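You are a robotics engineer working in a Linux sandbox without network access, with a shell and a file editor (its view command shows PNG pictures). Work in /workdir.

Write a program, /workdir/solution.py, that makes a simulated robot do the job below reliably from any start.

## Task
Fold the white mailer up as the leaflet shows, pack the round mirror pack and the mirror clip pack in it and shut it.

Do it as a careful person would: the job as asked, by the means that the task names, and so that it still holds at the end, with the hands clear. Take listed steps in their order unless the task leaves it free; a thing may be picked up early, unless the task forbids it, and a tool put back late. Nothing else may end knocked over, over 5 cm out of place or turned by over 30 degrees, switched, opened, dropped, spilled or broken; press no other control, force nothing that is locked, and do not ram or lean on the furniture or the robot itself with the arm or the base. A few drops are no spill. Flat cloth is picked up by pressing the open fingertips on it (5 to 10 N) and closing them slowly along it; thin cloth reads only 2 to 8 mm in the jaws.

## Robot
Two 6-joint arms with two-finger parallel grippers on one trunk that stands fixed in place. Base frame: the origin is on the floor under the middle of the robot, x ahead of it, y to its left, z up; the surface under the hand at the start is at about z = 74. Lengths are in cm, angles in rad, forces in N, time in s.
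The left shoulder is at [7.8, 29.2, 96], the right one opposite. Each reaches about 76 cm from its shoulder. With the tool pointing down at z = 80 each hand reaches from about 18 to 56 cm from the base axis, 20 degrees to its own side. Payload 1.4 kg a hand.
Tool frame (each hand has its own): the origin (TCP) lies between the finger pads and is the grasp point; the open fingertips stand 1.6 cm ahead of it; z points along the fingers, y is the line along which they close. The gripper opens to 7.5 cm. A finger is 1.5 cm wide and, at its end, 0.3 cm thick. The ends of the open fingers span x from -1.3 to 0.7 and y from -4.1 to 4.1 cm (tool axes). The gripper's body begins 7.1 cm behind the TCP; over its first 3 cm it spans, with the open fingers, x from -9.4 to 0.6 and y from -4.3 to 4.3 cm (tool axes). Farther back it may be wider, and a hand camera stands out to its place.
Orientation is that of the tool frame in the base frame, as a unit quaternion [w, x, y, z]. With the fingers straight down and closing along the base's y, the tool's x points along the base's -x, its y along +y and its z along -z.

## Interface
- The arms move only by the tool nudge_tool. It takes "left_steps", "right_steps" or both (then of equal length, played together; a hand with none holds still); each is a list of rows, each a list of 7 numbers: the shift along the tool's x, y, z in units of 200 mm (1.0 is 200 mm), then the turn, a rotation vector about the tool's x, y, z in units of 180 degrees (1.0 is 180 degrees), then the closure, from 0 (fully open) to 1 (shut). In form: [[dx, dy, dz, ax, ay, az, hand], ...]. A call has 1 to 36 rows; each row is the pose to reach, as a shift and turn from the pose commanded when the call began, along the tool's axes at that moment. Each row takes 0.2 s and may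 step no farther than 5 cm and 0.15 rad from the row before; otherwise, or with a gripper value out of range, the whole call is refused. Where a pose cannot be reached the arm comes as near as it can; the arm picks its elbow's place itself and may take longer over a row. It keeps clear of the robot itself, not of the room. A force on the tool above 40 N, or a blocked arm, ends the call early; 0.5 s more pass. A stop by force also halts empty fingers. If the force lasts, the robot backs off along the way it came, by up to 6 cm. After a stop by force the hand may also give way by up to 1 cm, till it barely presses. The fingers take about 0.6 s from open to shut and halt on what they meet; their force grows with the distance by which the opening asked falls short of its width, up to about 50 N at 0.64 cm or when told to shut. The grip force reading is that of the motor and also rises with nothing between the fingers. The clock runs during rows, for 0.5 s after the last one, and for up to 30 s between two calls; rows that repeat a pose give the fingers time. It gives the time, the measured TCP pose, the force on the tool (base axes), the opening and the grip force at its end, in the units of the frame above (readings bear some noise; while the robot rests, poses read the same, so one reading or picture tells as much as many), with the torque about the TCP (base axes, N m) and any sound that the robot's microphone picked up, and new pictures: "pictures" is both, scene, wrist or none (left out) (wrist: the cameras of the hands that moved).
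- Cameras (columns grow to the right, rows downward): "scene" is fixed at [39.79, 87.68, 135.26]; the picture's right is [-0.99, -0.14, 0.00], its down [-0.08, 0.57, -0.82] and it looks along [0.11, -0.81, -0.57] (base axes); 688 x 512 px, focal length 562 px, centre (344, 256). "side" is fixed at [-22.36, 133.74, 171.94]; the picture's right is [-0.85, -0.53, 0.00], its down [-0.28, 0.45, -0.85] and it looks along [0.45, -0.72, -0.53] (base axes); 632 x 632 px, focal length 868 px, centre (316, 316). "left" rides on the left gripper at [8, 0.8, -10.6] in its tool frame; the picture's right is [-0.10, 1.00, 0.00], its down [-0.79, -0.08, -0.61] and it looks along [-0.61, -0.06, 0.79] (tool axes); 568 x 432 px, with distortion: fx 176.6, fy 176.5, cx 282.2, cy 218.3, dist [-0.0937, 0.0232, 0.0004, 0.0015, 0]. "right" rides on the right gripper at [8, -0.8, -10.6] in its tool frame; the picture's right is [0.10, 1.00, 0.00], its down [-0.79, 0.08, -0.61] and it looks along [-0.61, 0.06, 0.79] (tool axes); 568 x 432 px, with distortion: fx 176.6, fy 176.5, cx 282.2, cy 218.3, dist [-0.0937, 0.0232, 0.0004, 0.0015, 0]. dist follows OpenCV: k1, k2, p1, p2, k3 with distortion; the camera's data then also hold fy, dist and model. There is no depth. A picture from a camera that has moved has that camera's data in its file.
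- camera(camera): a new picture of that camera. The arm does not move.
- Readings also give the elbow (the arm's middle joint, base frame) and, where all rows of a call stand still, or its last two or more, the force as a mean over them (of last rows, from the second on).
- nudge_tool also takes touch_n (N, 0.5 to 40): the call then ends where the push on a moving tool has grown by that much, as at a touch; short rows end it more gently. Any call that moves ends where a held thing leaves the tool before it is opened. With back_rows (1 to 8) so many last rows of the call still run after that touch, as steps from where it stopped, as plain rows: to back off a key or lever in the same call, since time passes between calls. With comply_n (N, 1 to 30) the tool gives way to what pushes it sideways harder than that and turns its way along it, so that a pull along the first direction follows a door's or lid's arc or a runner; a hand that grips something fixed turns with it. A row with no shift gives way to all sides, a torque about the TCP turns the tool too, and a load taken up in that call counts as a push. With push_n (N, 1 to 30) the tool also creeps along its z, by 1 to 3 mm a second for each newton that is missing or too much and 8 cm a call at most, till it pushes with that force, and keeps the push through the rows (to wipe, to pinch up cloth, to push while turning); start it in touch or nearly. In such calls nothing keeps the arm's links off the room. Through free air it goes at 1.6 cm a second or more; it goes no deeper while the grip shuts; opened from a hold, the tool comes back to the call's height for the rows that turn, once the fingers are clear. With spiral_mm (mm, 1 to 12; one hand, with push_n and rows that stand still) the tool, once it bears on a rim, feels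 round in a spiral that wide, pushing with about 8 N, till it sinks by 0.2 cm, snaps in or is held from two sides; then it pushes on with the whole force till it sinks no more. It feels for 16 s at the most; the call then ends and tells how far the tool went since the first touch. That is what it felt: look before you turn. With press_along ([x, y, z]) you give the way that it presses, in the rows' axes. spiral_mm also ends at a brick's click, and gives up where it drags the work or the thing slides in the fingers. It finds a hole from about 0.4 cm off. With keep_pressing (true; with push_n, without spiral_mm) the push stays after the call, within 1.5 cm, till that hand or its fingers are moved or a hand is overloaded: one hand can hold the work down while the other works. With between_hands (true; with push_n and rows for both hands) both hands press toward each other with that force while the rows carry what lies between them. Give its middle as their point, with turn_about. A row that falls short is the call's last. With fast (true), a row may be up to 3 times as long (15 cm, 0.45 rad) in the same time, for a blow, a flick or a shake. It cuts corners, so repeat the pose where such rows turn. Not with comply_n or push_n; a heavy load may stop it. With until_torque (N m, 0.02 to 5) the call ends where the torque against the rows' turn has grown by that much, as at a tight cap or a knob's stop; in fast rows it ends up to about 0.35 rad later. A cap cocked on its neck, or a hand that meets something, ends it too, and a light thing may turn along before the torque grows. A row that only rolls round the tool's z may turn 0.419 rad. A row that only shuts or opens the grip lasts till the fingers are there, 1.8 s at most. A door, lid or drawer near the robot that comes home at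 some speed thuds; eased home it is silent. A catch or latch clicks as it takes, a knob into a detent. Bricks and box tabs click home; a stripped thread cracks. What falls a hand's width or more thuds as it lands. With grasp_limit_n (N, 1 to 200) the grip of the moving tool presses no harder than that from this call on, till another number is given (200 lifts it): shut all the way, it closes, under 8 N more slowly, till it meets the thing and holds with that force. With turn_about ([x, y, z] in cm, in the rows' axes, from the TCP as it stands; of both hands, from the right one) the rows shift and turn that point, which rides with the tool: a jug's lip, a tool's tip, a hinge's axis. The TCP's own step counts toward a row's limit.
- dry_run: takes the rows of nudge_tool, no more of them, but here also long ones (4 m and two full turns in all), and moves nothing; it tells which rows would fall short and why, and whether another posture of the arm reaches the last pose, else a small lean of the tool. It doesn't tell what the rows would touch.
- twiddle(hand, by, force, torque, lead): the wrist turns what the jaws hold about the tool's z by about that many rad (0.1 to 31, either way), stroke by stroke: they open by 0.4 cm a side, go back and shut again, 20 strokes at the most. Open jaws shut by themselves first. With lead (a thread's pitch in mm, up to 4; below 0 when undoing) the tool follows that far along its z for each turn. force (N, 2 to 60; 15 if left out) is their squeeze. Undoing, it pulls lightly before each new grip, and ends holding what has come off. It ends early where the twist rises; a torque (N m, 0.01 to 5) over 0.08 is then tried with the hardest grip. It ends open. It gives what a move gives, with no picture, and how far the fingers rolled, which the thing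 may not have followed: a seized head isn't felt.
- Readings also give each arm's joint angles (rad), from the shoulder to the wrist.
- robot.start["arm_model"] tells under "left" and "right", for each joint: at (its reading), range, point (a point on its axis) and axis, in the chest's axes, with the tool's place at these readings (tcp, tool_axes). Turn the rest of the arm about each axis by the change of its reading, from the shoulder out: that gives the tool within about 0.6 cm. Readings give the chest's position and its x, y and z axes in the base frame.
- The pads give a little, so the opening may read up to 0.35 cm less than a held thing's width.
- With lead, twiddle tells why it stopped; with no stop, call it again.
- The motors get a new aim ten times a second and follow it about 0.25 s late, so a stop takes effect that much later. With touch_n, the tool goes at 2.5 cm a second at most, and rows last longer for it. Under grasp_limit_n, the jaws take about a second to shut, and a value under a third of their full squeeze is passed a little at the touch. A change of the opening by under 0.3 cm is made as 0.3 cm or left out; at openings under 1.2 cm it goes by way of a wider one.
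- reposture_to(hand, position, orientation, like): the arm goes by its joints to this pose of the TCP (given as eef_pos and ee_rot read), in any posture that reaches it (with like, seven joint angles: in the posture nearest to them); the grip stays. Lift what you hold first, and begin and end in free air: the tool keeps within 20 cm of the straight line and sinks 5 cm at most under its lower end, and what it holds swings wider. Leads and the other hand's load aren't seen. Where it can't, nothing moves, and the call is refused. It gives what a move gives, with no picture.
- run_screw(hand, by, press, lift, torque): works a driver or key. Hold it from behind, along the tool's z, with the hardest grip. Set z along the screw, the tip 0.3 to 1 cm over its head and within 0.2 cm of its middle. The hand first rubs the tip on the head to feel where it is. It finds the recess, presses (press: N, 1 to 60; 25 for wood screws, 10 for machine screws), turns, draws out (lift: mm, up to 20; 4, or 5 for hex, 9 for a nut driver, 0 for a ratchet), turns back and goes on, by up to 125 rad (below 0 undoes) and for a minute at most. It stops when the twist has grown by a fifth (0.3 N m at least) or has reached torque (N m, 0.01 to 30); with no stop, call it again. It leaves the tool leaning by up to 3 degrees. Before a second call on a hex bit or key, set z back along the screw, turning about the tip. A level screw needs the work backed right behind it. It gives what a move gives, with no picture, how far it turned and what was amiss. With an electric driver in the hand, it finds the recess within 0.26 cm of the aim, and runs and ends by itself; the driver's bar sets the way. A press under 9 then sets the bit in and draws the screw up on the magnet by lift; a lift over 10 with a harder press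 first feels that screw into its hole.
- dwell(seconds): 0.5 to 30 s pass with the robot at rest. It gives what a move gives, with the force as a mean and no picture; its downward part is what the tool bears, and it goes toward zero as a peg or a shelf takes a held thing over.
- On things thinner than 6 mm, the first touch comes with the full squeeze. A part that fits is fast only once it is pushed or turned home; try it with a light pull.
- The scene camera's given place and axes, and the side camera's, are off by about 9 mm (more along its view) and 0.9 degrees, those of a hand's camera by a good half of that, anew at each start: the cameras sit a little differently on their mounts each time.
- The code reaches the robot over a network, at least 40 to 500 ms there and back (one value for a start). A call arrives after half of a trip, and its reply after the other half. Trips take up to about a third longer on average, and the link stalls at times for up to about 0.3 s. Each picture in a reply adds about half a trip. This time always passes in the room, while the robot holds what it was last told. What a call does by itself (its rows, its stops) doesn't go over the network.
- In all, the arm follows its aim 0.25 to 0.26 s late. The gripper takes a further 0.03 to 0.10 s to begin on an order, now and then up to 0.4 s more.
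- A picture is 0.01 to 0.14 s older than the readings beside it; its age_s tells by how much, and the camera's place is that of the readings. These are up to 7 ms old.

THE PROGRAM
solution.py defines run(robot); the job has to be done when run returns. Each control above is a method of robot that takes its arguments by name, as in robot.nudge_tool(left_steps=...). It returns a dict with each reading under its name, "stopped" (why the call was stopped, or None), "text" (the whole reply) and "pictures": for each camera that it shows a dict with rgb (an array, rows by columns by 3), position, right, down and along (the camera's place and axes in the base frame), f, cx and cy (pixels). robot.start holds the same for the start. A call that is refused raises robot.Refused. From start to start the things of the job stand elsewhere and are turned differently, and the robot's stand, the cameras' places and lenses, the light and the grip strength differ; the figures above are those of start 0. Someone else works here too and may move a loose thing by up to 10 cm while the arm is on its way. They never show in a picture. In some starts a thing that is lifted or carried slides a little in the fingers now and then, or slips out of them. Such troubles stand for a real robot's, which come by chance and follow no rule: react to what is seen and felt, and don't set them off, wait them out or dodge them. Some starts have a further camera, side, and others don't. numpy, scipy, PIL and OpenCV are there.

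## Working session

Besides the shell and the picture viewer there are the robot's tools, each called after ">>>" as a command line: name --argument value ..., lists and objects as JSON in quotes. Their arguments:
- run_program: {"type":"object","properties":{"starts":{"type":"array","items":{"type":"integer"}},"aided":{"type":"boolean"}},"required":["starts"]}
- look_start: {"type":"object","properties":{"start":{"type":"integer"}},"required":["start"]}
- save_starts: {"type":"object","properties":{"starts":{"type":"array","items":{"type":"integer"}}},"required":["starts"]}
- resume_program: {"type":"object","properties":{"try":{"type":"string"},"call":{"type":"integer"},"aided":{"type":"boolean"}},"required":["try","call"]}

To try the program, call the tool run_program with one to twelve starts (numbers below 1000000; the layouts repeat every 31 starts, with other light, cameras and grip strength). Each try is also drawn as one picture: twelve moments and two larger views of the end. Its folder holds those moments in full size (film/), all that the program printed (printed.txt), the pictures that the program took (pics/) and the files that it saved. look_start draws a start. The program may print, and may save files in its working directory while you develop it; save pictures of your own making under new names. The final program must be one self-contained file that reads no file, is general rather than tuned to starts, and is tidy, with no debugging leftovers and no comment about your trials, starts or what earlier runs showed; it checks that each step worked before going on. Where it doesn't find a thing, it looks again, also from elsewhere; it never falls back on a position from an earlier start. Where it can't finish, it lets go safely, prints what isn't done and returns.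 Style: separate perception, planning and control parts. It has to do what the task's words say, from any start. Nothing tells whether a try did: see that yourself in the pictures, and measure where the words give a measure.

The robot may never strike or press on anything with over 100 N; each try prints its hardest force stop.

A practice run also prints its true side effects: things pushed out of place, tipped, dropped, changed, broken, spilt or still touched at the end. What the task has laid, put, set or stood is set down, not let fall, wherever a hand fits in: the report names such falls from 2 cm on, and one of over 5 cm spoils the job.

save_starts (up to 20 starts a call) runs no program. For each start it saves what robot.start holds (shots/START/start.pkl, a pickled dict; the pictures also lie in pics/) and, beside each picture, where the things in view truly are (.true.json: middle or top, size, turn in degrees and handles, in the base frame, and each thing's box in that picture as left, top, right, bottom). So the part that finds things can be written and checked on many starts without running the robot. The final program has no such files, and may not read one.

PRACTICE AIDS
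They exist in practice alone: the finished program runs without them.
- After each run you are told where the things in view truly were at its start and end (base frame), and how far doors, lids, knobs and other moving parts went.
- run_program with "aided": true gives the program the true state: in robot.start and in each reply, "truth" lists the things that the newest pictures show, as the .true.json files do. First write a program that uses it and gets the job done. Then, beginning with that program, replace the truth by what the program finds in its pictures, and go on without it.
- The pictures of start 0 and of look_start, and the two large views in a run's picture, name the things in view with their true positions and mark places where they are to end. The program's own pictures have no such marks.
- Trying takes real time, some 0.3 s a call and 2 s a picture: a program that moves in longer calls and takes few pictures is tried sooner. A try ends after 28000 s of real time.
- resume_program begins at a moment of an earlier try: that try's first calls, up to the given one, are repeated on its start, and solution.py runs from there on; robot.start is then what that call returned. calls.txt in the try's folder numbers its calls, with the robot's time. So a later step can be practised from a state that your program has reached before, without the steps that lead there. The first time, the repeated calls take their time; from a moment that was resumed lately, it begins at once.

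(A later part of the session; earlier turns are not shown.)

```bash
cd /workdir && cat src/3_planning.py
```

```text
# ======================================================================================
# Planning
#
# Routes are lists of waypoints in the mailer's frame. They are laid out for the left hand at
# work, with the right one helping; the control part mirrors them for the other side.
# ======================================================================================

@dataclass(frozen=True)
class Waypoint:
    """Brings a point of the tool to p (then on by shift); what is None stays as it is."""
    p: np.ndarray = None
    R: np.ndarray = None
    opening: float = None
    point: np.ndarray = field(default_factory=TIP.copy)
    shift: np.ndarray = field(default_factory=ZERO.copy)
    force: np.ndarray = field(default_factory=ZERO.copy)
    torque: np.ndarray = field(default_factory=ZERO.copy)
    speed: float = 3.0          # cm a row
    rows: int = 0               # spread over at least so many rows

    def but(self, *offset, **changes):
        return replace(self, **{'p': self.p + offset, **changes} if offset else changes)

    def pushing(self, force, flex=0.08):
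        """With a force, and aimed ahead by what the arm bends under it (cm/N)."""
        return replace(self, p=self.p + flex * force, force=force)


def by(*shift, **rest):
    return Waypoint(shift=vec(*shift), **rest)


def both(waypoint):
    """A waypoint for the left hand and its like for the right one."""
    return waypoint, waypoint.but(0, -2 * waypoint.p[1], 0)


def leaning(yaw=0, toward=0, tilt=0):
    """Fingers down and turned by yaw, then swung by tilt toward a bearing."""
    return turn(turn(UP, toward) @ EY, -tilt) @ turn(UP, yaw) @ DOWN


def pointing(bearing, dip):
    """Fingers toward a bearing and below the horizontal by dip, the camera under them."""
    return turn(UP, bearing) @ turn(EY, dip - 90) @ DOWN


def tool_axes(fingers_along, jaws_along):
    z = fingers_along / np.linalg.norm(fingers_along)
    y = jaws_along - z * (jaws_along @ z)
    y = y / np.linalg.norm(y)
    return np.c_[cross(y, z), y, z]


def sin(degrees):
    return np.sin(np.radians(degrees))


def cos(degrees):
    return np.cos(np.radians(degrees))


def fingertip(side, opening, x=TIP[0]):
    """The end of the finger on the tool's +y (side > 0) or -y side."""
    return vec(x, np.sign(side) * opening / 2, TIP[2])


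def touching(frame, name, spot, R, shape=np.vstack(fingers(0)), inside=False):
    """Where the fingertips are when the fingers' shape just touches a panel's outer (or inner) face."""
    p = apply(frame, (*spot, 0))
    points = apply(inverse(frame) @ placing(TIP, p, R), shape)
    heights = np.r_[0, points[within(name, points, 0.05), 2]]
    return p + frame[:3, 2] * (CARD - heights.min() if inside else -heights.max())


def pressing(spot, R, force, height):
    """Shut fingers come down on the card and hold it against the table."""
    p = vec(*spot, 0)
    return [Waypoint(p + height * UP, R, 0), Waypoint(p + 1.2 * UP, speed=1.3), Waypoint(p, speed=0.4),
            Waypoint(force=-force * UP, speed=1)]


def letting_up(height):
    return [Waypoint(speed=1), by(0, 0, height)]


# ---- Where the hands wait and look from, and where the mailer has to stand ---------------------

STANDBY = Waypoint(vec(-6, 20, 17), pointing(0, 75), 0)
ASIDE = Waypoint(vec(33, 40, 16), pointing(0, 66), 0)     # in the robot's frame
OVERVIEW = Waypoint(vec(30, 14, 23), pointing(0, 88), 0)
SEARCH_TOUR = [ASIDE] + [Waypoint(vec(*p), pointing(bearing, dip), 0) for p, bearing, dip in (
    ((34, 18, 18), -20, 70), ((34, 48, 14), 40, 70), ((46, 34, 16), 0, 60), ((24, 45, 16), 70, 90))]
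CALIBRATION_TOUR = [Waypoint(vec(*p), leaning(*lean), 0) for p, lean in (
    ((0, 8, 13), (0, 0, 0)), ((0, 8, 12), (-70, -60, 15)), ((3, 0, 7), (-45, -45, 30)), ((-4, 2, 7), (30, -60, 15)),
    ((5, 14, 7), (50, 0, 20)), ((-2, 16, 7), (-30, 0, 0)), ((-6, 12, 9), (-90, -90, 25)), ((8, 6, 9), (0, -20, 25)))]


class Station(namedtuple('Station', 'x y heading slack')):
    def frame(self, table):
        return planar(self.x, self.y, self.heading, table)

    def holds(self, mailer):
        offset = (*(mailer.frame[:2, 3] - self[:2]), wrap(heading_of(mailer.frame) - self.heading))
        return (np.abs(offset) <= self.slack).all()


def front_overhangs(edge):
    """With a far table edge the front wall is taken from below instead of being levered up."""
    return edge > 28.5


def plan_stations(edge):
    """A place within the arms' reach for each kind of work, given the x of the table's near edge."""
    far = max(0, edge - 29)
    front = edge + 9.5 if front_overhangs(edge) else max(40.5, edge + 16)
    return {'back': Station(np.interp(edge, (26, 29, 32), (34.3, 35, 37)), 6.5 + 0.67 * far, 2.7 * far, (1.6, 1.5, 4)),
            'front': Station(front, 1 + 1.2 * max(0, front - 40.5), 0, (1.2, 1.7, 4)),
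            'sweep': Station(front, 1 + 1.2 * max(0, front - 40.5), 0, (2.5, 3, 7)),
            'tray': Station(39.8, 0, 0, (1.7, 2.5, 5)),
            'lid flaps': Station(40.5, 0, 0, (2.5, 3, 6)),
            'tuck': Station(42, -2, 20, (2.5, 2.5, 4)),
            'shut': Station(np.clip(edge + 10, 38, 41), -3, 90, (2, 2.5, 5)),
            'half shut': Station(np.clip(edge + 10, 38, 41), -3, 90, (6, 8, 20))}


def drag_grips(mailer, goal):
    """Ways to press on the two outer walls, far apart for leverage; the most upright first."""
    level = turn(UP, -heading_of(mailer.frame))
    x = -2 if mailer['back'] > 20 else np.clip(34 - min(mailer.frame[0, 3], goal[0, 3]), -2, 5)
    return [{role: Waypoint(vec(x, 14.5 * s, 0), level @ leaning(yaw * s, yaw * s, tilt)) for role, s in SIGN.items()}
            for yaw, tilt in ((-88, 5), (-80, 15), (-70, 25), (-60, 35))]


# ---- Lifting a flap that lies flat -----------------------------------------------------

Flap = namedtuple('Flap', 'hinge outward length lean lift room rest')
WING_FLAP = Flap(vec(20.5, WING_CREASE, 0), EY, WING_END - WING_CREASE, 30, 45, 0.6, 3)
FRONT_FLAP = Flap(vec(-HALF_DEPTH, 4, 0), -EX, WALL, 20, 36, 0.85, 10)
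INNER_FLAP = Flap(vec(0, INNER_CREASE, 0), EY, INNER_END - INNER_CREASE, 16, 37, 0.7, 5)


def astride(outward, lean, tip_over=1.5):
    """Jaws across a flap, the hand leaning along its crease and a little over its hinge."""
    along, jaws = (EX, EY) if abs(outward[1]) > 0.5 else (-EY, EX)
    return turn(cross(UP, outward), tip_over) @ tool_axes(along * sin(lean) - UP * cos(lean), jaws)


def flap_pivot(flap, R, point, p, force):
    """The hand tips over about the finger that stands on the hinge, so the other one lifts the edge."""
    angles = [3, *np.linspace(0, flap.lift, int(flap.lift / 6) + 2)[1:]]
    return [Waypoint(p, turn(cross(flap.outward, UP), a) @ R, point=point, force=force, speed=0.25 if a < 4 else 1.3)
            for a in angles]


# ---- The back wall, by the lid's wing as a handle ----------------------------------------

def wing_handle(back, lid, wing, swivel, out=0.0, above=0.0):
    frame = panel_frames({'back': back, 'lid': lid, 'left wing': wing})['left wing']
    R = frame[:3, :3] @ tool_axes(vec(sin(swivel), -cos(swivel), 0), -UP)
    return Waypoint(apply(frame, (19.2, 12, CARD / 2 + above)) - out * R[:, 2], R)


def wing_scoop():
    """The lower finger slides under the lifted wing."""
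    handle = wing_handle(0, 0, 30, wing_swivel(0), above=1.2)
    lower = fingertip(-handle.R[2, 1], 3.8)
    return [Waypoint(vec(18, 19, 7), handle.R, 3.75, lower), Waypoint(vec(19.5, 17, 3), point=lower),
            Waypoint(vec(19.5, 16.5, 0.7), point=lower, speed=1), Waypoint(vec(19.5, 13.6, 0.7), point=lower, speed=0.7),
            handle.but(speed=0.7)]


def wing_loaded(back, lid, wing, swivel, wall_moment, lid_moment):
    """The handle with the wrench that bends the wall's and the lid's creases by these moments."""
    push = (wall_moment - lid_moment) / (WALL / 100)
    torque = (push * 0.058 * cos(lid) - lid_moment) * EY
    return wing_handle(back, lid, wing, swivel).pushing(push * vec(-sin(back), 0, cos(back)), 0.06).but(
        torque=torque, speed=1)


def wing_swivel(back):
    return np.interp(back, (0, 100), (14, -28))


def wing_approach(mailer):
    """The open jaws come round a wing that stands clear of the table."""
    state = mailer['back'], mailer['lid'], mailer['left wing'], wing_swivel(mailer['back'])
    return [wing_handle(*state, out=7).but(0, 0, 3, opening=5), wing_handle(*state, out=7), wing_handle(*state).but(speed=1)]


def back_wall_overfold(start, top):
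    """Up with the lid straight, then on beyond upright with the lid bent back."""
    up = [wing_loaded(a, 3, np.interp(a, (40, 100), (30, 10)), wing_swivel(a), 0.1 + a / 300, 0.05 + a / 600)
          for a in (15, 30, 45, 60, 75, 90, 102) if a > start]
    return up + [wing_loaded(a, 105 - a, 6, -28, 0.1 + a / 350, (105 - a) / 220) for a in (115, 128, top)]


def back_wall_return():
    return [wing_loaded(*state, 0) for state in ((140, -38, 6, -28, 0.3), (120, -32, 8, -28, 0.15),
                                                 (100, -25, 10, -25, 0), (88, -22, 10, -22, 0))]


def wing_release():
    away = wing_handle(88, -22, 10, -22, out=7)
    return away.but(R=turn(UP, 13) @ away.R, speed=1.5)


# ---- The front wall ----------------------------------------------------------------------

LIFTED = 7      # from this angle on, a fingertip fits between the table and the wall's edge


def front_edge(start, angle, share=1.0, depth=1.1, out=0.0, speed=1.0):
    """The outer finger behind the front wall's free edge, which lies `depth` up the finger."""
    tip_over, opening, push, pull = (np.interp(angle, (10, 45, 65, 85, 105, 125, 145), row) for row in (
        (22, 22, 20, 15, 10, 5, 5), (7.5, 7.5, 6, 4.9, 4.9, 4.9, 4.9), (3, 4, 5.5, 6.5, 7.5, 8, 9), (3, 2, 2, 4, 4, 2, 0)))
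    up, normal = vec(-cos(angle), 0, sin(angle)), vec(sin(angle), 0, cos(angle))
    slope = max(angle, 90 - tip_over)
    p = vec(-HALF_DEPTH - out, 2.5, CARD / 2) + WALL * up - CARD / 2 * normal - depth * vec(-cos(slope), 0, sin(slope))
    force = share * (push * np.clip((angle - start) / 15, 0, 1) * normal - pull * up)
    waypoint = Waypoint(p, astride(-EX, 33, tip_over), opening, fingertip(-1, opening, 0.3), speed=speed)
    waypoint = waypoint.pushing(force, 0.06)
    return waypoint.but(0, 0, max(0.0, 0.3 - waypoint.p[2])) if angle > 90 or start >= LIFTED else waypoint


def front_wall_sweep(start, top):
    """The way in under the edge, the overfold and the way back."""
    approach = [front_edge(start, start, 0, -5, 1.2, 3), front_edge(start, start, 0, -2, 1.2, 2),
                front_edge(start, start, 0, 0, 0.9, 1), front_edge(start, start, 0, 1.1, 0.6, 0.25)]
    fold = [front_edge(start, start).but(rows=6), front_edge(start, start + 4, speed=0.2)]
    fold += [front_edge(start, a, speed=0.6 if a < 40 else 1) for a in np.linspace(start + 15, top, 6)]
    back = [front_edge(start, top * part, share) for part, share in ((0.88, 0.5), (0.74, 0.1), (0.6, 0), (0.48, 0))]
    return approach, fold, back


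def front_wall_ease(angle):
    """Shut fingers push the front wall back out from inside."""
    R = astride(-EX, 25, 0)
    p = touching(panel_frames({'front': angle})['front'], 'front', (-11.8, 6), R, inside=True)
    start = Waypoint(p + 3.5 * EX, R, 0)
    return [start.but(0, 0, 6), start.but(speed=1.5), Waypoint(p, speed=0.8), start.but(speed=1), start.but(0, 0, 6)]


# ---- Ears and side walls -----------------------------------------------------------------

EAR_STATIONS = (-45, 0, 60, 135)
EAR_LEANS = {'front': ((55, 0, 15), (58, -15, 16), (60, -70, 15), (55, -100, 12)),
             'back': ((40, -80, 40), (60, -90, 35), (65, -90, 28), (60, -45, 22))}


def ear_fold(mailer, wall, top):
    """Shut fingers sweep an ear in, well beyond square. Gives the fold and the way back."""
    name, behind = f'left {wall} ear', wall == 'back'
    start = mailer[name]

    def at(angle, share=1.0, off=0.0, speed=1.2):
        frame = panel_frames({'front': 86, 'back': 85, name: angle})[name]
        R = leaning(*(np.interp(angle, EAR_STATIONS, column) for column in np.transpose(EAR_LEANS[wall])))
        spot = (9.85 if behind else -9.85, EAR_CREASE + np.interp(angle, EAR_STATIONS, (4.8, 4.8, 4.4, 3.9)))
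        force = share * (0.4 + 1.4 * (angle - start) / (140 - start)) * frame[:3, 2]
        return Waypoint(touching(frame, name, spot, R) - off * frame[:3, 2], R, 0, speed=speed).pushing(force)

    first, last = at(start, 0, 1.2, 1.5), at(top / 2, 0, 0.7)
    approach = ([first.but(-7, 6.5, 6, speed=3), first.but(0, 4.5, 0)] if behind
                else [first.but(0, 0, 7, speed=3), first.but(0, 0, 4.5)])
    fold = [at(angle) for angle in np.linspace(start + 10, top, 12)]
    return approach + [first] + fold, [at(top * 0.85, 0.5), at(top * 0.68, 0), last, last.but(-2 * behind, 2, 7)]


def ear_handle(mailer, wall, angle):
    """The jaws on an ear that is folded in, with its wall at this angle."""
    up = EX if wall == 'back' else -EX
    frame = panel_frames({**mailer.angles, wall: angle})[f'left {wall} ear']
    R = frame[:3, :3] @ tool_axes(-up - (0.5 if wall == 'back' else -0.15) * EY, -UP)
    return Waypoint(apply(frame, 11.2 * up + vec(0, EAR_CREASE + 3.8, CARD / 2)), R)


def over_side_wall(tilt):
    return turn(EY, -8) @ leaning(0, -90, tilt)


# The angle of the outer wall, the bend between it and the inner wall, the fingertip's distance from the inner
# wall's crease, the tilt of the hand, its opening, and its push inward and downward.
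Stage = namedtuple('Stage', 'outer bend radius tilt opening inward down')
RAISING = [Stage(*row) for row in (
    (3, 33, 5.2, 50, 0, 2.2, 0), (10, 44, 5.2, 50, 0, 2.5, 0), (30, 44, 5.2, 50, 0, 2.5, 0.6),
    (50, 42, 5.2, 48, 0, 2.2, 1.2), (70, 40, 5.2, 46, 0, 2, 1.5), (90, 38, 5.2, 45, 0, 2, 1.8))]
# Only a push close to the wall's narrow top breaks that crease in; farther out, the inner crease alone gives way.
ROLLING = [Stage(*row) for row in (
    (65, 25, 1.9, 46, 5.5, 2.5, 0), (89, 32, 1.9, 43, 6, 4, 1), (90, 52, 2, 40, 6.3, 6.5, 3), (90, 75, 2.6, 38, 6.3, 5, 4.5),
    (88, 97, 3.8, 31, 5.2, 4, 4), (88, 120, 4.8, 22, 4.8, 3, 3.6), (88, 142, 4.8, 17, 3.7, 1.5, 2.4),
    (86, 163, 4.6, 10, 2.3, 1.5, 1.3))]


def bend_of(mailer):
    return mailer['left top'] + mailer['left inner']


def on_inner_wall(stage, off=0.0, speed=1.0):
    """The inner fingertip on the inner wall's outer face, or so far off it."""
    top = stage.bend * (0.25 + 0.25 * (stage.bend / 180) ** 2)
    frame = panel_frames({'left outer': stage.outer, 'left top': top, 'left inner': stage.bend - top})['left inner']
    R = over_side_wall(stage.tilt)
    p = touching(frame, 'left inner', (-0.5, INNER_CREASE + stage.radius), R, fingers(0)[1]) - off * frame[:3, 2]
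    waypoint = Waypoint(p, R, stage.opening, fingertip(-1, stage.opening), speed=speed)
    return waypoint.pushing(-stage.inward * EY - stage.down * UP)


def at_rest(stage, outer, bend):
    return stage._replace(outer=outer, bend=bend, inward=0, down=0)


def side_wall_raise(mailer):
    """Shut fingers slide under the inner wall's edge and stand the side wall up. Gives the way up and the way back."""
    outer, bend = mailer['left outer'], bend_of(mailer)
    first = on_inner_wall(at_rest(RAISING[0], outer, bend))
    low = first.but(0, 0.3, max(0.0, 0.3 - first.p[2]))
    approach = [low.but(0, 4, 5, speed=3), low.but(0, 2.5, 1), low.but(0, 1.8, 0, speed=0.4),
                low.but(force=-2 * EY - 0.5 * UP, speed=0.15)]
    up = [on_inner_wall(stage, speed=0.5 if stage.outer < 15 else 1) for stage in RAISING
          if stage.outer + stage.bend > outer + bend + 8]
    back = [on_inner_wall(at_rest(RAISING[0], angle, 20), speed=1.5) for angle in (85, 65, 45)]
    return approach + up, back + [back[-1].but(0, 4, 2)]


def side_wall_roll(mailer):
    """The inner finger rolls the inner wall over, while the outer one keeps the outer wall upright.

    Gives the approach and the roll, both from the stage at which the wall stands."""
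    outer, bend = mailer['left outer'], bend_of(mailer)
    if outer > 78:
        return [Waypoint(vec(-0.3, 9, 11), over_side_wall(2), 7)], [Waypoint(vec(-0.3, 9, 5), speed=1)]
    ahead = [stage for stage in ROLLING if stage.outer > outer + 2 and stage.outer + stage.bend > min(outer + bend, 140) + 8]
    first = on_inner_wall(at_rest(ahead[0], outer, bend)._replace(opening=5.5 if outer + bend < 100 else 7.4), 1.5)
    return [first.but(0, 4, 4, speed=3), first], [on_inner_wall(stage, speed=0.5) for stage in ahead]


def inner_wall_handle(outer, slope, out=0.0):
    """The jaws on the inner wall, which stands at `slope` to the table."""
    frame = panel_frames({'left outer': outer, 'left top': (slope - outer) / 4,
                          'left inner': (slope - outer) * 3 / 4})['left inner']
    R = over_side_wall(90 - slope)
    return Waypoint(apply(frame, (-0.5, INNER_END - 2.3, CARD / 2)) - out * R[:, 2], R, speed=1)


# ---- The packs ---------------------------------------------------------------------------

GRASP_POINT = vec(-0.6, 0, 0.9)
PACK_SEATS = {'round mirror pack': (0.8, 4.3), 'mirror clip pack': (0.8, -3.7)}


def is_packed(pack, frame, mailer):
    """Whether a pack lies on the tray's floor, clear of the wings' way and of the strip behind the front wall."""
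    x, y, _ = apply(inverse(mailer.frame) @ frame, pack_corners(pack)).T
    return x.min() > -2.9 and x.max() < HALF_DEPTH and np.abs(y).max() < 9.1


def work_area(frames):
    """Map over GRID of what the mailer sweeps between these frames, and the hands beside it."""
    swept = [footprint(between(a, b, u, ZERO), GRID, 6.5) for a, b in zip(frames, frames[1:]) for u in np.linspace(0, 1, 5)]
    beside = (GRID_X > 30) & (np.abs(GRID_Y) < 42)
    return np.any(swept, axis=0) | beside | ((GRID_X > 43) & (GRID_Y > 0) & (GRID_Y < 50))


def cell_of(p):
    return tuple(np.clip(np.round((p[:2] - GRID[0, 0]) / CELL).astype(int), 0, np.array(GRID_X.shape) - 1))


def parking_spot(ground, taken, here, shoulder):
    """The handiest free spot that a pack can be carried to in a straight line, or None."""
    ground = ground | (np.linalg.norm(GRID - here[:2], axis=-1) < 7.5) & ground.any(1)[:, None]
    ground = cv2.morphologyEx(ground.astype(np.uint8), cv2.MORPH_CLOSE, np.ones((4, 4), np.uint8))
    room = CELL * cv2.distanceTransform(ground, cv2.DIST_L2, 5)
    reach = np.linalg.norm(GRID - shoulder[:2], axis=-1)
    cost = np.linalg.norm(GRID - here[:2], axis=-1) + np.maximum(reach - 32, 0) - 2 * np.minimum(room, 9)
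    usable = (room > 5) & ~taken & (reach > 20) & (reach < 42) & (GRID_X > 25)
    for spot in GRID[usable][np.argsort(cost[usable])]:
        if all(room[cell_of(p)] > 3 for p in np.linspace(here[:2], spot, 12)):
            return spot
    return None


def grasp_axes(pack, frame, shoulder):
    """Tool orientations with the jaws across a pack's width: upright ones first, then leaning outward."""
    period = 90 if pack.size[0] - pack.size[1] < 0.5 else 180
    outward = np.degrees(np.arctan2(*(frame[:2, 3] - shoulder[:2])[::-1]))
    handy = outward - 30
    yaws = sorted(handy + wrap(heading_of(frame) - handy, period) + vec(-1, 0, 1) * period, key=lambda a: abs(a - handy))
    return [(yaw, leaning(yaw, outward, tilt)) for tilt in (0, 8, 16, 24, 32) for yaw in yaws if abs(yaw - outward) < 112]


def hovering(p, R):
    return Waypoint(p + 7.5 * UP, R, SPAN, GRASP_POINT)


def reaching_for(p, R):
    """Open jaws come down round a pack that lies at p."""
    grasp = Waypoint(p + 1.1 * UP, R, SPAN, GRASP_POINT)
    return [grasp.but(0, 0, 2, speed=1.5), grasp.but(speed=0.6)]


def setting_down(p, R):
    seat = Waypoint(p + 1.1 * UP, R, point=GRASP_POINT)
    return [seat.but(0, 0, 1.5, speed=1.5), seat.but(speed=0.4, force=-2 * UP)]


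# ---- The tuck flap and the wings -----------------------------------------------------------

def lid_frames(rise, tuck=0.0):
    """The frames with the lid `rise` above shut."""
    return panel_frames({'back': 91, 'lid': 89 - rise, 'tuck': tuck})


def rise_of(mailer):
    return 180 - mailer['back'] - mailer['lid']


def tuck_handle(rise, tuck, out=0.0):
    frame = lid_frames(rise, tuck)['tuck']
    R = frame[:3, :3] @ tool_axes(vec(-sin(18), -cos(18), 0), -UP)
    return Waypoint(apply(frame, (TUCK_CREASE + 3.8, 6, CARD / 2)) - out * R[:, 2], R)


def tuck_loaded(rise, tuck, share=1.0):
    """The handle with the wrench that bends the tuck's crease and leaves the lid's alone."""
    moment = share * np.interp(tuck, (0, 15, 120), (0.04, 0.18, 0.42))
    lid, handle = lid_frames(rise)['lid'], tuck_handle(rise, tuck)
    force = -moment / 0.13 * lid[:3, 2]
    lever = handle.p - apply(lid, (TUCK_CREASE, 0, CARD / 2))
    return handle.but(force=force, torque=(-moment - cross(lever, force)[1] / 100) * EY, speed=1.3)


def tuck_crease(mailer, top):
    """The jaws take the tuck flap from the side. Gives the approach, the fold and the way back."""
    rise, start = rise_of(mailer), mailer['tuck']
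    near = tuck_handle(rise, start, 7)
    approach = [Waypoint(near.p - 7 * EX, pointing(-60, 35), 6), near, tuck_handle(rise, start).but(speed=1.2)]
    fold = [tuck_loaded(*state) for state in ((99, 20), (99, 45), (103, 70), (109, top)) if state[1] > start]
    return approach, fold, [tuck_loaded(106, top - 17, 0.4), tuck_loaded(104, 0.6 * top, 0)]


def wing_grip(lid, wing, out=0.0):
    frame = panel_frames({'back': 89, 'lid': lid, 'left wing': wing})['left wing']
    R = frame[:3, :3] @ tool_axes(vec(-sin(25), -cos(25), 0), -UP)
    return Waypoint(apply(frame, (20.3, 11.6, CARD / 2)) - out * R[:, 2], R)


def wing_crease(mailer):
    """The jaws take the wing and turn it forward. Gives the approach, the fold and the way back."""
    lid, start = 91 - rise_of(mailer), mailer['left wing']
    p = wing_grip(lid, start).p
    R = turn(EY, np.clip(1 - lid, -10, 10)) @ pointing(-76 + 0.7 * start, 25)
    approach = [Waypoint(p - 8 * R[:, 2] + vec(-5, 0, 3), pointing(-60, 40), 5.25), Waypoint(p - 7 * R[:, 2], R),
                Waypoint(p, speed=1.2), wing_grip(-10, max(22, start)).but(opening=1.9, speed=1)]
    fold = [wing_grip(-3, a).but(torque=0.001 * a * UP, speed=1.5) for a in np.linspace(max(35, start), 102, 5)]
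    return approach, fold, [wing_grip(-3, a).but(speed=2) for a in (90, 75, 60)]


def wing_flatten(mailer, top):
    """The front finger sweeps the wing on and pinches it against the lid. Gives the fold and the way back."""
    lid, start = 91 - rise_of(mailer), mailer['left wing']
    R = turn(EY, np.clip(1 - lid, -10, 10)) @ pointing(-78, 21)

    def at(angle, share=1.0, out=0.0):
        frame = panel_frames({'back': 89, 'lid': lid, 'left wing': angle})['left wing']
        opening = np.interp(angle, (0, 60, 100, 130, 180), (3, 5.8, 5.6, 3.9, 0.6))
        p = apply(frame, (20.3, WING_CREASE + 4.2, -np.interp(angle, (0, 60, 110), (0.5, 0.3, 0)))) + out * EY
        force = -share * np.interp(angle, (50, 70, 110, 140, 170), (0.3, 1.2, 2.2, 1.5, 0)) * EY
        return Waypoint(p, R, opening, fingertip(-R[0, 1], opening), speed=1).pushing(force)

    fold = [at(start, 0, 7).but(speed=3), at(start, 0, 1.2), at(start + 10)]
    fold += [at(a) for a in (80, 95, 115, 135, 155, top) if a > start + 10]
    return fold, [at(a, 0) for a in (150, 130, 110, 95)] + [at(90, 0, 7)]


# ---- Shutting the lid: the mailer stands sideways, its lid toward the left hand ----------------

def from_behind(dip):
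    return turn(UP, 180) @ pointing(0, dip)


def sideways(frame):
    return bool(heading_of(frame) > 50)


def over_the_top():
    """The left hand's way from the front wall to behind the upright lid."""
    R = pointing(-120, 65)
    return [Waypoint(vec(-8, 6, 18), R, 0), Waypoint(vec(-6, 11, 27), R), Waypoint(vec(16, 11, 27), R, 0)]


def lid_push(start, rise, share=1.0):
    R = turn(UP, 15) @ from_behind(np.interp(rise, (0, 110), (72, 16)))
    frame = lid_frames(rise)['lid']
    force = share * np.interp(rise, (0, start - 15, start), (3.5, 1.3, 0)) * frame[:3, 2]
    return Waypoint(touching(frame, 'lid', (23, 0), R), R, 0, speed=1.2).pushing(force)


def wall_stop(wall, spot):
    """Open jaws against the outside of the front or the back wall, so that the box cannot slide."""
    R = pointing(0, 38) if wall == 'front' else from_behind(36)
    return Waypoint(touching(panel_frames({wall: 90})[wall], wall, (spot, 0), R, np.vstack(fingers(SPAN))),
                    R, SPAN, speed=1)


def lid_corner(rise, tuck, lean=22, dip=None):
    """One finger on the tuck flap and one on the lid; with dip, the one on the lid alone."""
    frames = lid_frames(rise, tuck)
    on_tuck = apply(frames['tuck'], (TUCK_CREASE + np.interp(rise, (14, 28), (2.5, 4)), 0, 0))
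    on_lid = apply(frames['lid'], (TUCK_CREASE - 4, 0, 0))
    span, both = on_lid - on_tuck, dip is None
    if both:
        dip = min(90 - np.degrees(np.arctan2(span[2], span[0])), np.interp(rise, (36, 60), (90, 70)))
    R = turn(EY, dip - 90) @ turn(UP, -90) @ turn(EY, -lean) @ DOWN
    opening = min(np.linalg.norm(span), SPAN) if both else SPAN
    force = frames['lid'][:3, 2] * np.interp(rise, (0, 35, 55), (4, 1.5, 0))
    force = force + both * 0.06 * max(tuck - 50, 0) * frames['tuck'][:3, 2]
    finger = fingertip(-R[0, 1] if both else R[0, 1], opening, 0.45)
    return Waypoint(on_tuck if both else on_lid, R, opening, finger, speed=0.8).pushing(force, 0.06)


def tuck_way(mailer, top):
    """Lower the lid, bend the tuck flap in until it meets the wings, and keep it so while it passes the rim."""
    above = [(min(rise, max(36, rise_of(mailer))), max(tuck, mailer['tuck']))
             for rise, tuck in ((54, 58), (44, 62), (37, 72), (36, 86), (36, 100), (36, 113))]
    return [lid_corner(*state) for state in above + [(36, top), (29, top), (22, top - 4), (15, 108)]]
```

```bash
cd /workdir && cat src/1_models.py
```

```text
"""Folds a mailer from its flat blank, packs the two mirror packs in it and shuts it.

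Lengths are in cm, forces in N, torques in N m and angles in degrees (arm joints in rad).
The mailer's frame has its origin on the table under the middle of its floor, x toward the lid,
y to the left and z up. The parts of this file: geometry, models, perception, planning, control
and the job itself.
"""
import re
from collections import Counter, namedtuple
from copy import copy
from dataclasses import dataclass, field, replace

import cv2
import numpy as np
from scipy.ndimage import map_coordinates, maximum_filter1d
from scipy.optimize import least_squares
from scipy.spatial.transform import Rotation


class Trouble(Exception):
    """A motion was cut short or could not be made; the step may be tried again."""


class GiveUp(Exception):
    """The job cannot be finished."""


# ======================================================================================
# Geometry
# ======================================================================================

EX, EY, UP = np.eye(3)
ZERO = np.zeros(3)
HANDS = ('left', 'right')
SIGN = {'left': 1, 'right': -1}
OTHER = {'left': 'right', 'right': 'left'}


def vec(*values):
    return np.array(values, float)


def cross(a, b):
    return np.stack([a[..., 1] * b[..., 2] - a[..., 2] * b[..., 1],
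                     a[..., 2] * b[..., 0] - a[..., 0] * b[..., 2],
                     a[..., 0] * b[..., 1] - a[..., 1] * b[..., 0]], -1)


def from_rotvec(v):
    return cv2.Rodrigues(np.asarray(v, float))[0]


def to_rotvec(R):
    return Rotation.from_matrix(R).as_rotvec()


def turn(axis, degrees):
    return from_rotvec(np.radians(degrees) * axis)


def pose(R=np.eye(3), p=ZERO):
    M = np.eye(4)
    M[:3, :3], M[:3, 3] = R, p
    return M


def inverse(M):
    return pose(M[:3, :3].T, -M[:3, :3].T @ M[:3, 3])


def apply(M, points):
    return np.asarray(points, float) @ M[:3, :3].T + M[:3, 3]


def twist(x):
    """The pose given by a rotation vector and a shift."""
    return pose(from_rotvec(x[:3]), x[3:6])


def planar(x, y, heading, z=0.0):
    return pose(turn(UP, heading), (x, y, z))


def heading_of(M):
    return np.degrees(np.arctan2(M[1, 0], M[0, 0]))


def wrap(degrees, period=360):
    return (degrees + period / 2) % period - period / 2


def placing(point, p, R):
    """The pose with orientation R that brings its own `point` to p."""
    return pose(R, np.asarray(p, float) - R @ np.asarray(point, float))


def between(A, B, share, point):
    """The pose part way from A to B; `point` moves on a straight line."""
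    R = A[:3, :3] @ from_rotvec(share * to_rotvec(A[:3, :3].T @ B[:3, :3]))
    return placing(point, (1 - share) * apply(A, point) + share * apply(B, point), R)


def gap(A, B):
    """Distance (cm) and angle (rad) between two poses."""
    return np.linalg.norm(A[:3, 3] - B[:3, 3]), np.linalg.norm(to_rotvec(A[:3, :3].T @ B[:3, :3]))


# ======================================================================================
# Models: the mailer, the packs, the gripper and the arm
# ======================================================================================

TABLE = 74.0                    # height of the table; the calibration refines it
CARD = 0.3                      # thickness of the board
HALF_DEPTH = 6.65               # floor: middle to the front and back creases
HALF_WIDTH = 10.83              # floor: middle to the side creases
WALL = 6.65                     # height of a wall's panel
LID_CREASE, TUCK_CREASE, TUCK_END = 13.37, 26.32, 32.5
WING_CREASE, WING_END = 9.72, 15.35
EAR_CREASE = 10.5
TOP_CREASE, INNER_CREASE, INNER_END = 17.53, 18.21, 24.65

Panel = namedtuple('Panel', 'parent hinge axis outline')


def lay_out_blank():
    """The panels as they lie in the flat blank. Every crease stands at 90 in the shut box."""
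    def both_sides(half):
        return half + [(x, -y) for x, y in reversed(half)]

    panels = {
        'floor': (None, (0, 0), EY, both_sides([(HALF_DEPTH, HALF_WIDTH), (-HALF_DEPTH, HALF_WIDTH)])),
        'front': ('floor', (-HALF_DEPTH, 0), EY,
                  both_sides([(-HALF_DEPTH, EAR_CREASE), (-HALF_DEPTH - WALL, EAR_CREASE)])),
        'back': ('floor', (HALF_DEPTH, 0), -EY, both_sides([(LID_CREASE, EAR_CREASE), (HALF_DEPTH, EAR_CREASE)])),
        'lid': ('back', (LID_CREASE, 0), -EY, both_sides([(TUCK_CREASE, WING_CREASE), (LID_CREASE, WING_CREASE)])),
        'tuck': ('lid', (TUCK_CREASE, 0), -EY,
                 both_sides([(TUCK_END, 7), (31.8, 8.4), (30.4, 9.1), (TUCK_CREASE, 9.1)]))}
    ear = [(6.95, EAR_CREASE), (13.05, EAR_CREASE), (12.85, 14.2), (11.5, 16.65), (7.4, 16.65), (6.95, 16.3)]
    wing = [(13.75, WING_CREASE), (25.75, WING_CREASE), (23.7, WING_END), (19, WING_END), (17, 14.1),
            (15.2, 12.6), (14.2, 11.3)]
    outer = [(-6.75, HALF_WIDTH), (6.75, HALF_WIDTH), (6.75, TOP_CREASE), (-6.75, TOP_CREASE)]
    top = [(-6.35, TOP_CREASE), (6.35, TOP_CREASE), (6.35, INNER_CREASE), (-6.35, INNER_CREASE)]
    inner = [(-6.35, INNER_CREASE), (6.35, INNER_CREASE), (6.1, INNER_END), (-6.1, INNER_END)]
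    for side, s in SIGN.items():
        for name, parent, crease, outline in (
                ('front ear', 'front', EAR_CREASE, [(-x, y) for x, y in reversed(ear)]),
                ('back ear', 'back', EAR_CREASE, ear), ('wing', 'lid', WING_CREASE, wing),
                ('outer', 'floor', HALF_WIDTH, outer), ('top', f'{side} outer', TOP_CREASE, top),
                ('inner', f'{side} top', INNER_CREASE, inner)):
            panels[f'{side} {name}'] = (parent, (0, s * crease), s * EX, [(x, s * y) for x, y in outline][::s])
    return {name: Panel(parent, vec(*hinge, CARD / 2), axis, np.array(outline, float))
            for name, (parent, hinge, axis, outline) in panels.items()}


PANELS = lay_out_blank()
CREASES = [name for name in PANELS if name != 'floor']


def panel_frames(angles):
    """For each panel, the map from its place in the flat blank to its place when folded."""
    frames = {'floor': np.eye(4)}
    for name in CREASES:
        panel = PANELS[name]
        R = turn(panel.axis, angles.get(name, 0))
        frames[name] = frames[panel.parent] @ pose(R, panel.hinge - R @ panel.hinge)
    return frames


def carried_by(name):
    """A panel and all that hang on it."""
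    return [name] + [n for child in CREASES if PANELS[child].parent == name for n in carried_by(child)]


def within(name, points, margin=0.0):
    """Which points of the blank's plane lie in a panel's (convex) outline."""
    corners = PANELS[name].outline
    along = np.roll(corners, -1, 0) - corners
    outward = np.c_[along[:, 1], -along[:, 0]] / np.linalg.norm(along, axis=1)[:, None]
    return (points[..., :2] @ outward.T < (corners * outward).sum(1) + margin).all(-1)


def for_side(angles, side):
    swap = OTHER if side == 'right' else {}
    return {' '.join(swap.get(word, word) for word in name.split()): angle for name, angle in angles.items()}


@dataclass
class Mailer:
    frame: np.ndarray
    angles: dict = field(default_factory=lambda: dict.fromkeys(CREASES, 0.0))

    def __getitem__(self, crease):
        return self.angles[crease]

    def folded(self, changes):
        return Mailer(self.frame, {**self.angles, **changes})

    def shifted(self, x, y, heading):
        return Mailer(self.frame @ planar(x, y, heading), self.angles)

    def for_side(self, side):
        """The mailer as a routine for the left side has to see it to work on this side."""
        return Mailer(self.frame, for_side(self.angles, side))


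Pack = namedtuple('Pack', 'name size colour hand')
PACKS = (Pack('round mirror pack', (5.8, 5.8, 2.1), 'teal', 'left'),
         Pack('mirror clip pack', (8.4, 4.4, 2.0), 'orange', 'right'))

SPAN = 7.5                       # widest opening of the jaws
TIP = vec(-0.3, 0, 1.6)          # middle of the fingertips in the tool frame
DOWN = np.diag([-1.0, 1.0, -1.0])


def block(near, far, counts):
    """Points that fill the solid between two rectangles, each given as (x0, x1, y0, y1, z)."""
    return np.array([(x, y, c[4]) for c in np.linspace(near, far, counts[2])
                     for x in np.linspace(c[0], c[1], counts[0]) for y in np.linspace(c[2], c[3], counts[1])])


FINGER = block((-1.05, 0.45, 0, 0.3, 1.6), (-7, 0.7, 0, 2.6, -7.1), (7, 3, 18))
HOUSING = (block((-9.4, 0.8, -5.5, 5.5, -7.1), (-9.4, 0.8, -5.5, 5.5, -10.1), (4, 5, 2)),
           block((-7.8, -1, -3.4, 3.4, -10), (-7.8, -1, -3.4, 3.4, -24), (3, 3, 6)))
CAMERA_ARM = block((-2, 10.5, -2.2, 2.2, -10), (-2, 10.5, -2.2, 2.2, -13.5), (5, 2, 2))


def fingers(opening):
    """The finger on the tool's +y side and the one on its -y side."""
    finger = FINGER + opening / 2 * EY
    return finger, finger * (1, -1, 1)


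class Arm:
    """Kinematics of one arm, with its calibration and the softness of its joints."""

    JOINTS = [0, 1, 3, 4, 5, 6]
    STIFFNESS = vec(80, 80, 80, 10, 10, 10)             # N m / rad
    DRIFT = vec(-0.0008, 0.0025, 0.003, 0, 0.001, 0)    # rad, where a joint rests off its aim
    LINK_WEIGHTS = vec(1.2, 1.2, 0.8, 1.0) * 0.0981     # N m per cm of lever
    # Expected size of the errors: joint zeros, camera mount, arm base and sag under gravity.
    SPREAD = np.r_[[0.03] * 6, [0.008] * 3, [0.4] * 3, 0.002, 0.004, 0.004, [0.15] * 3, 0.002, 0.002, 0.008, 0.003]

    def __init__(self, model, chest, mount):
        self.home = np.array(model['at'])[self.JOINTS]
        self.low, self.high = np.array(model['range'])[self.JOINTS].T
        self.points = np.array(model['point'])[self.JOINTS] + chest
        axes = np.array(model['axis'])[self.JOINTS]
        self.axes = axes / np.linalg.norm(axes, axis=1)[:, None]
        self.tool = pose(Rotation.from_matrix(np.array(model['tool_axes']).T).as_matrix(), model['tcp'] + chest)
        self.mount = mount
        self.errors = np.zeros(len(self.SPREAD))

    def chain(self, q):
        """The tool's pose as the robot reads it, and a point and the axis of each joint."""
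        R, p = np.eye(3), ZERO
        points, axes = np.empty((6, 3)), np.empty((6, 3))
        for i in range(6):
            points[i], axes[i] = R @ self.points[i] + p, R @ self.axes[i]
            R = R @ from_rotvec(self.axes[i] * (q[i] - self.home[i]))
            p = points[i] - R @ self.points[i]
        return pose(R, p) @ self.tool, points, axes

    def gravity(self, q):
        M, P, A = self.chain(q)
        centres = np.array([(P[1] + P[2]) / 2, (P[2] + P[3]) / 2, P[4], apply(M, (-4.4, 0, -11))])
        return np.array([self.LINK_WEIGHTS[j - 1:] @ (cross(centres[j - 1:] - P[j], -UP) @ A[j])
                         for j in range(1, 5)])

    def true_chain(self, q, errors=None):
        """As chain, but where the tool really is."""
        errors = self.errors if errors is None else errors
        M, points, axes = self.chain(q + errors[:6] + np.r_[0, errors[18:] * self.gravity(q), 0])
        return twist(errors[12:18]) @ M, points, axes

    def camera(self, q, errors=None):
        errors = self.errors if errors is None else errors
        return self.true_chain(q, errors)[0] @ self.mount @ twist(errors[6:12])

    def solve(self, goal, q, true=True):
        """Joint angles near q that bring the tool to a pose, and the remaining error (about cm)."""
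        weights, margin = vec(1, 1, 1, 20, 20, 20), 0.04 if true else 0.0
        for _ in range(30):
            M, points, axes = self.true_chain(q) if true else self.chain(q)
            error = np.r_[goal[:3, 3] - M[:3, 3], to_rotvec(goal[:3, :3] @ M[:3, :3].T)] * weights
            if np.abs(error).max() < 0.004:
                break
            J = np.vstack([cross(axes, M[:3, 3] - points).T, axes.T]) * weights[:, None]
            step = np.linalg.solve(J.T @ J + 0.5 * np.eye(6), J.T @ error)
            blocked = ((q <= self.low + margin) & (step < 0)) | ((q >= self.high - margin) & (step > 0))
            if blocked.any():
                J[:, blocked] = 0
                step = np.linalg.solve(J.T @ J + 0.5 * np.eye(6), J.T @ error)
            step *= 0.4 / max(0.4, np.abs(step).max())
            q = np.clip(q + step, self.low + margin, self.high - margin)
        return q, np.linalg.norm(error)

    def reaches(self, goal, q):
        """Whether the tool gets to a pose with the elbow still bent."""
        q, miss = self.solve(goal, q)
        joints = self.chain(q)[1]
        return miss < 0.05 and np.linalg.norm(joints[3] - joints[1]) < 49.5

    def friction_lag(self, q):
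        """How far each joint trails its aim while it moves."""
        P = self.chain(q)[1]
        reach, forearm = np.linalg.norm((P[3] - P[1])[:2]), np.linalg.norm((P[3] - P[2])[:2])
        return vec(0.0068, 0.0075 + 0.0004 * reach, 0.002 + 0.0006 * forearm, 0.0145, 0.015, 0.013)

    def deflection(self, q, wrench):
        """How far the joints' aims must lead for the fingertips to exert a force and a torque."""
        M, points, axes = self.chain(q)
        return (cross(axes, apply(M, TIP) - points) @ wrench[:3] / 100 + axes @ wrench[3:]) / self.STIFFNESS

    def solids(self, q, opening):
        """The arm as a list of convex clouds of points; the last one is the camera's arm."""
        M, joints, _ = self.true_chain(q)
        cube = block((-4, 4, -4, 4, -4), (-4, 4, -4, 4, 4), (2, 2, 2))
        links = [np.vstack([cube + p for p in np.linspace(joints[i], joints[i + 1], 4)]) for i in (1, 2, 3)]
        return links + [apply(M, part) for part in (*fingers(opening), *HOUSING, CAMERA_ARM)]
```

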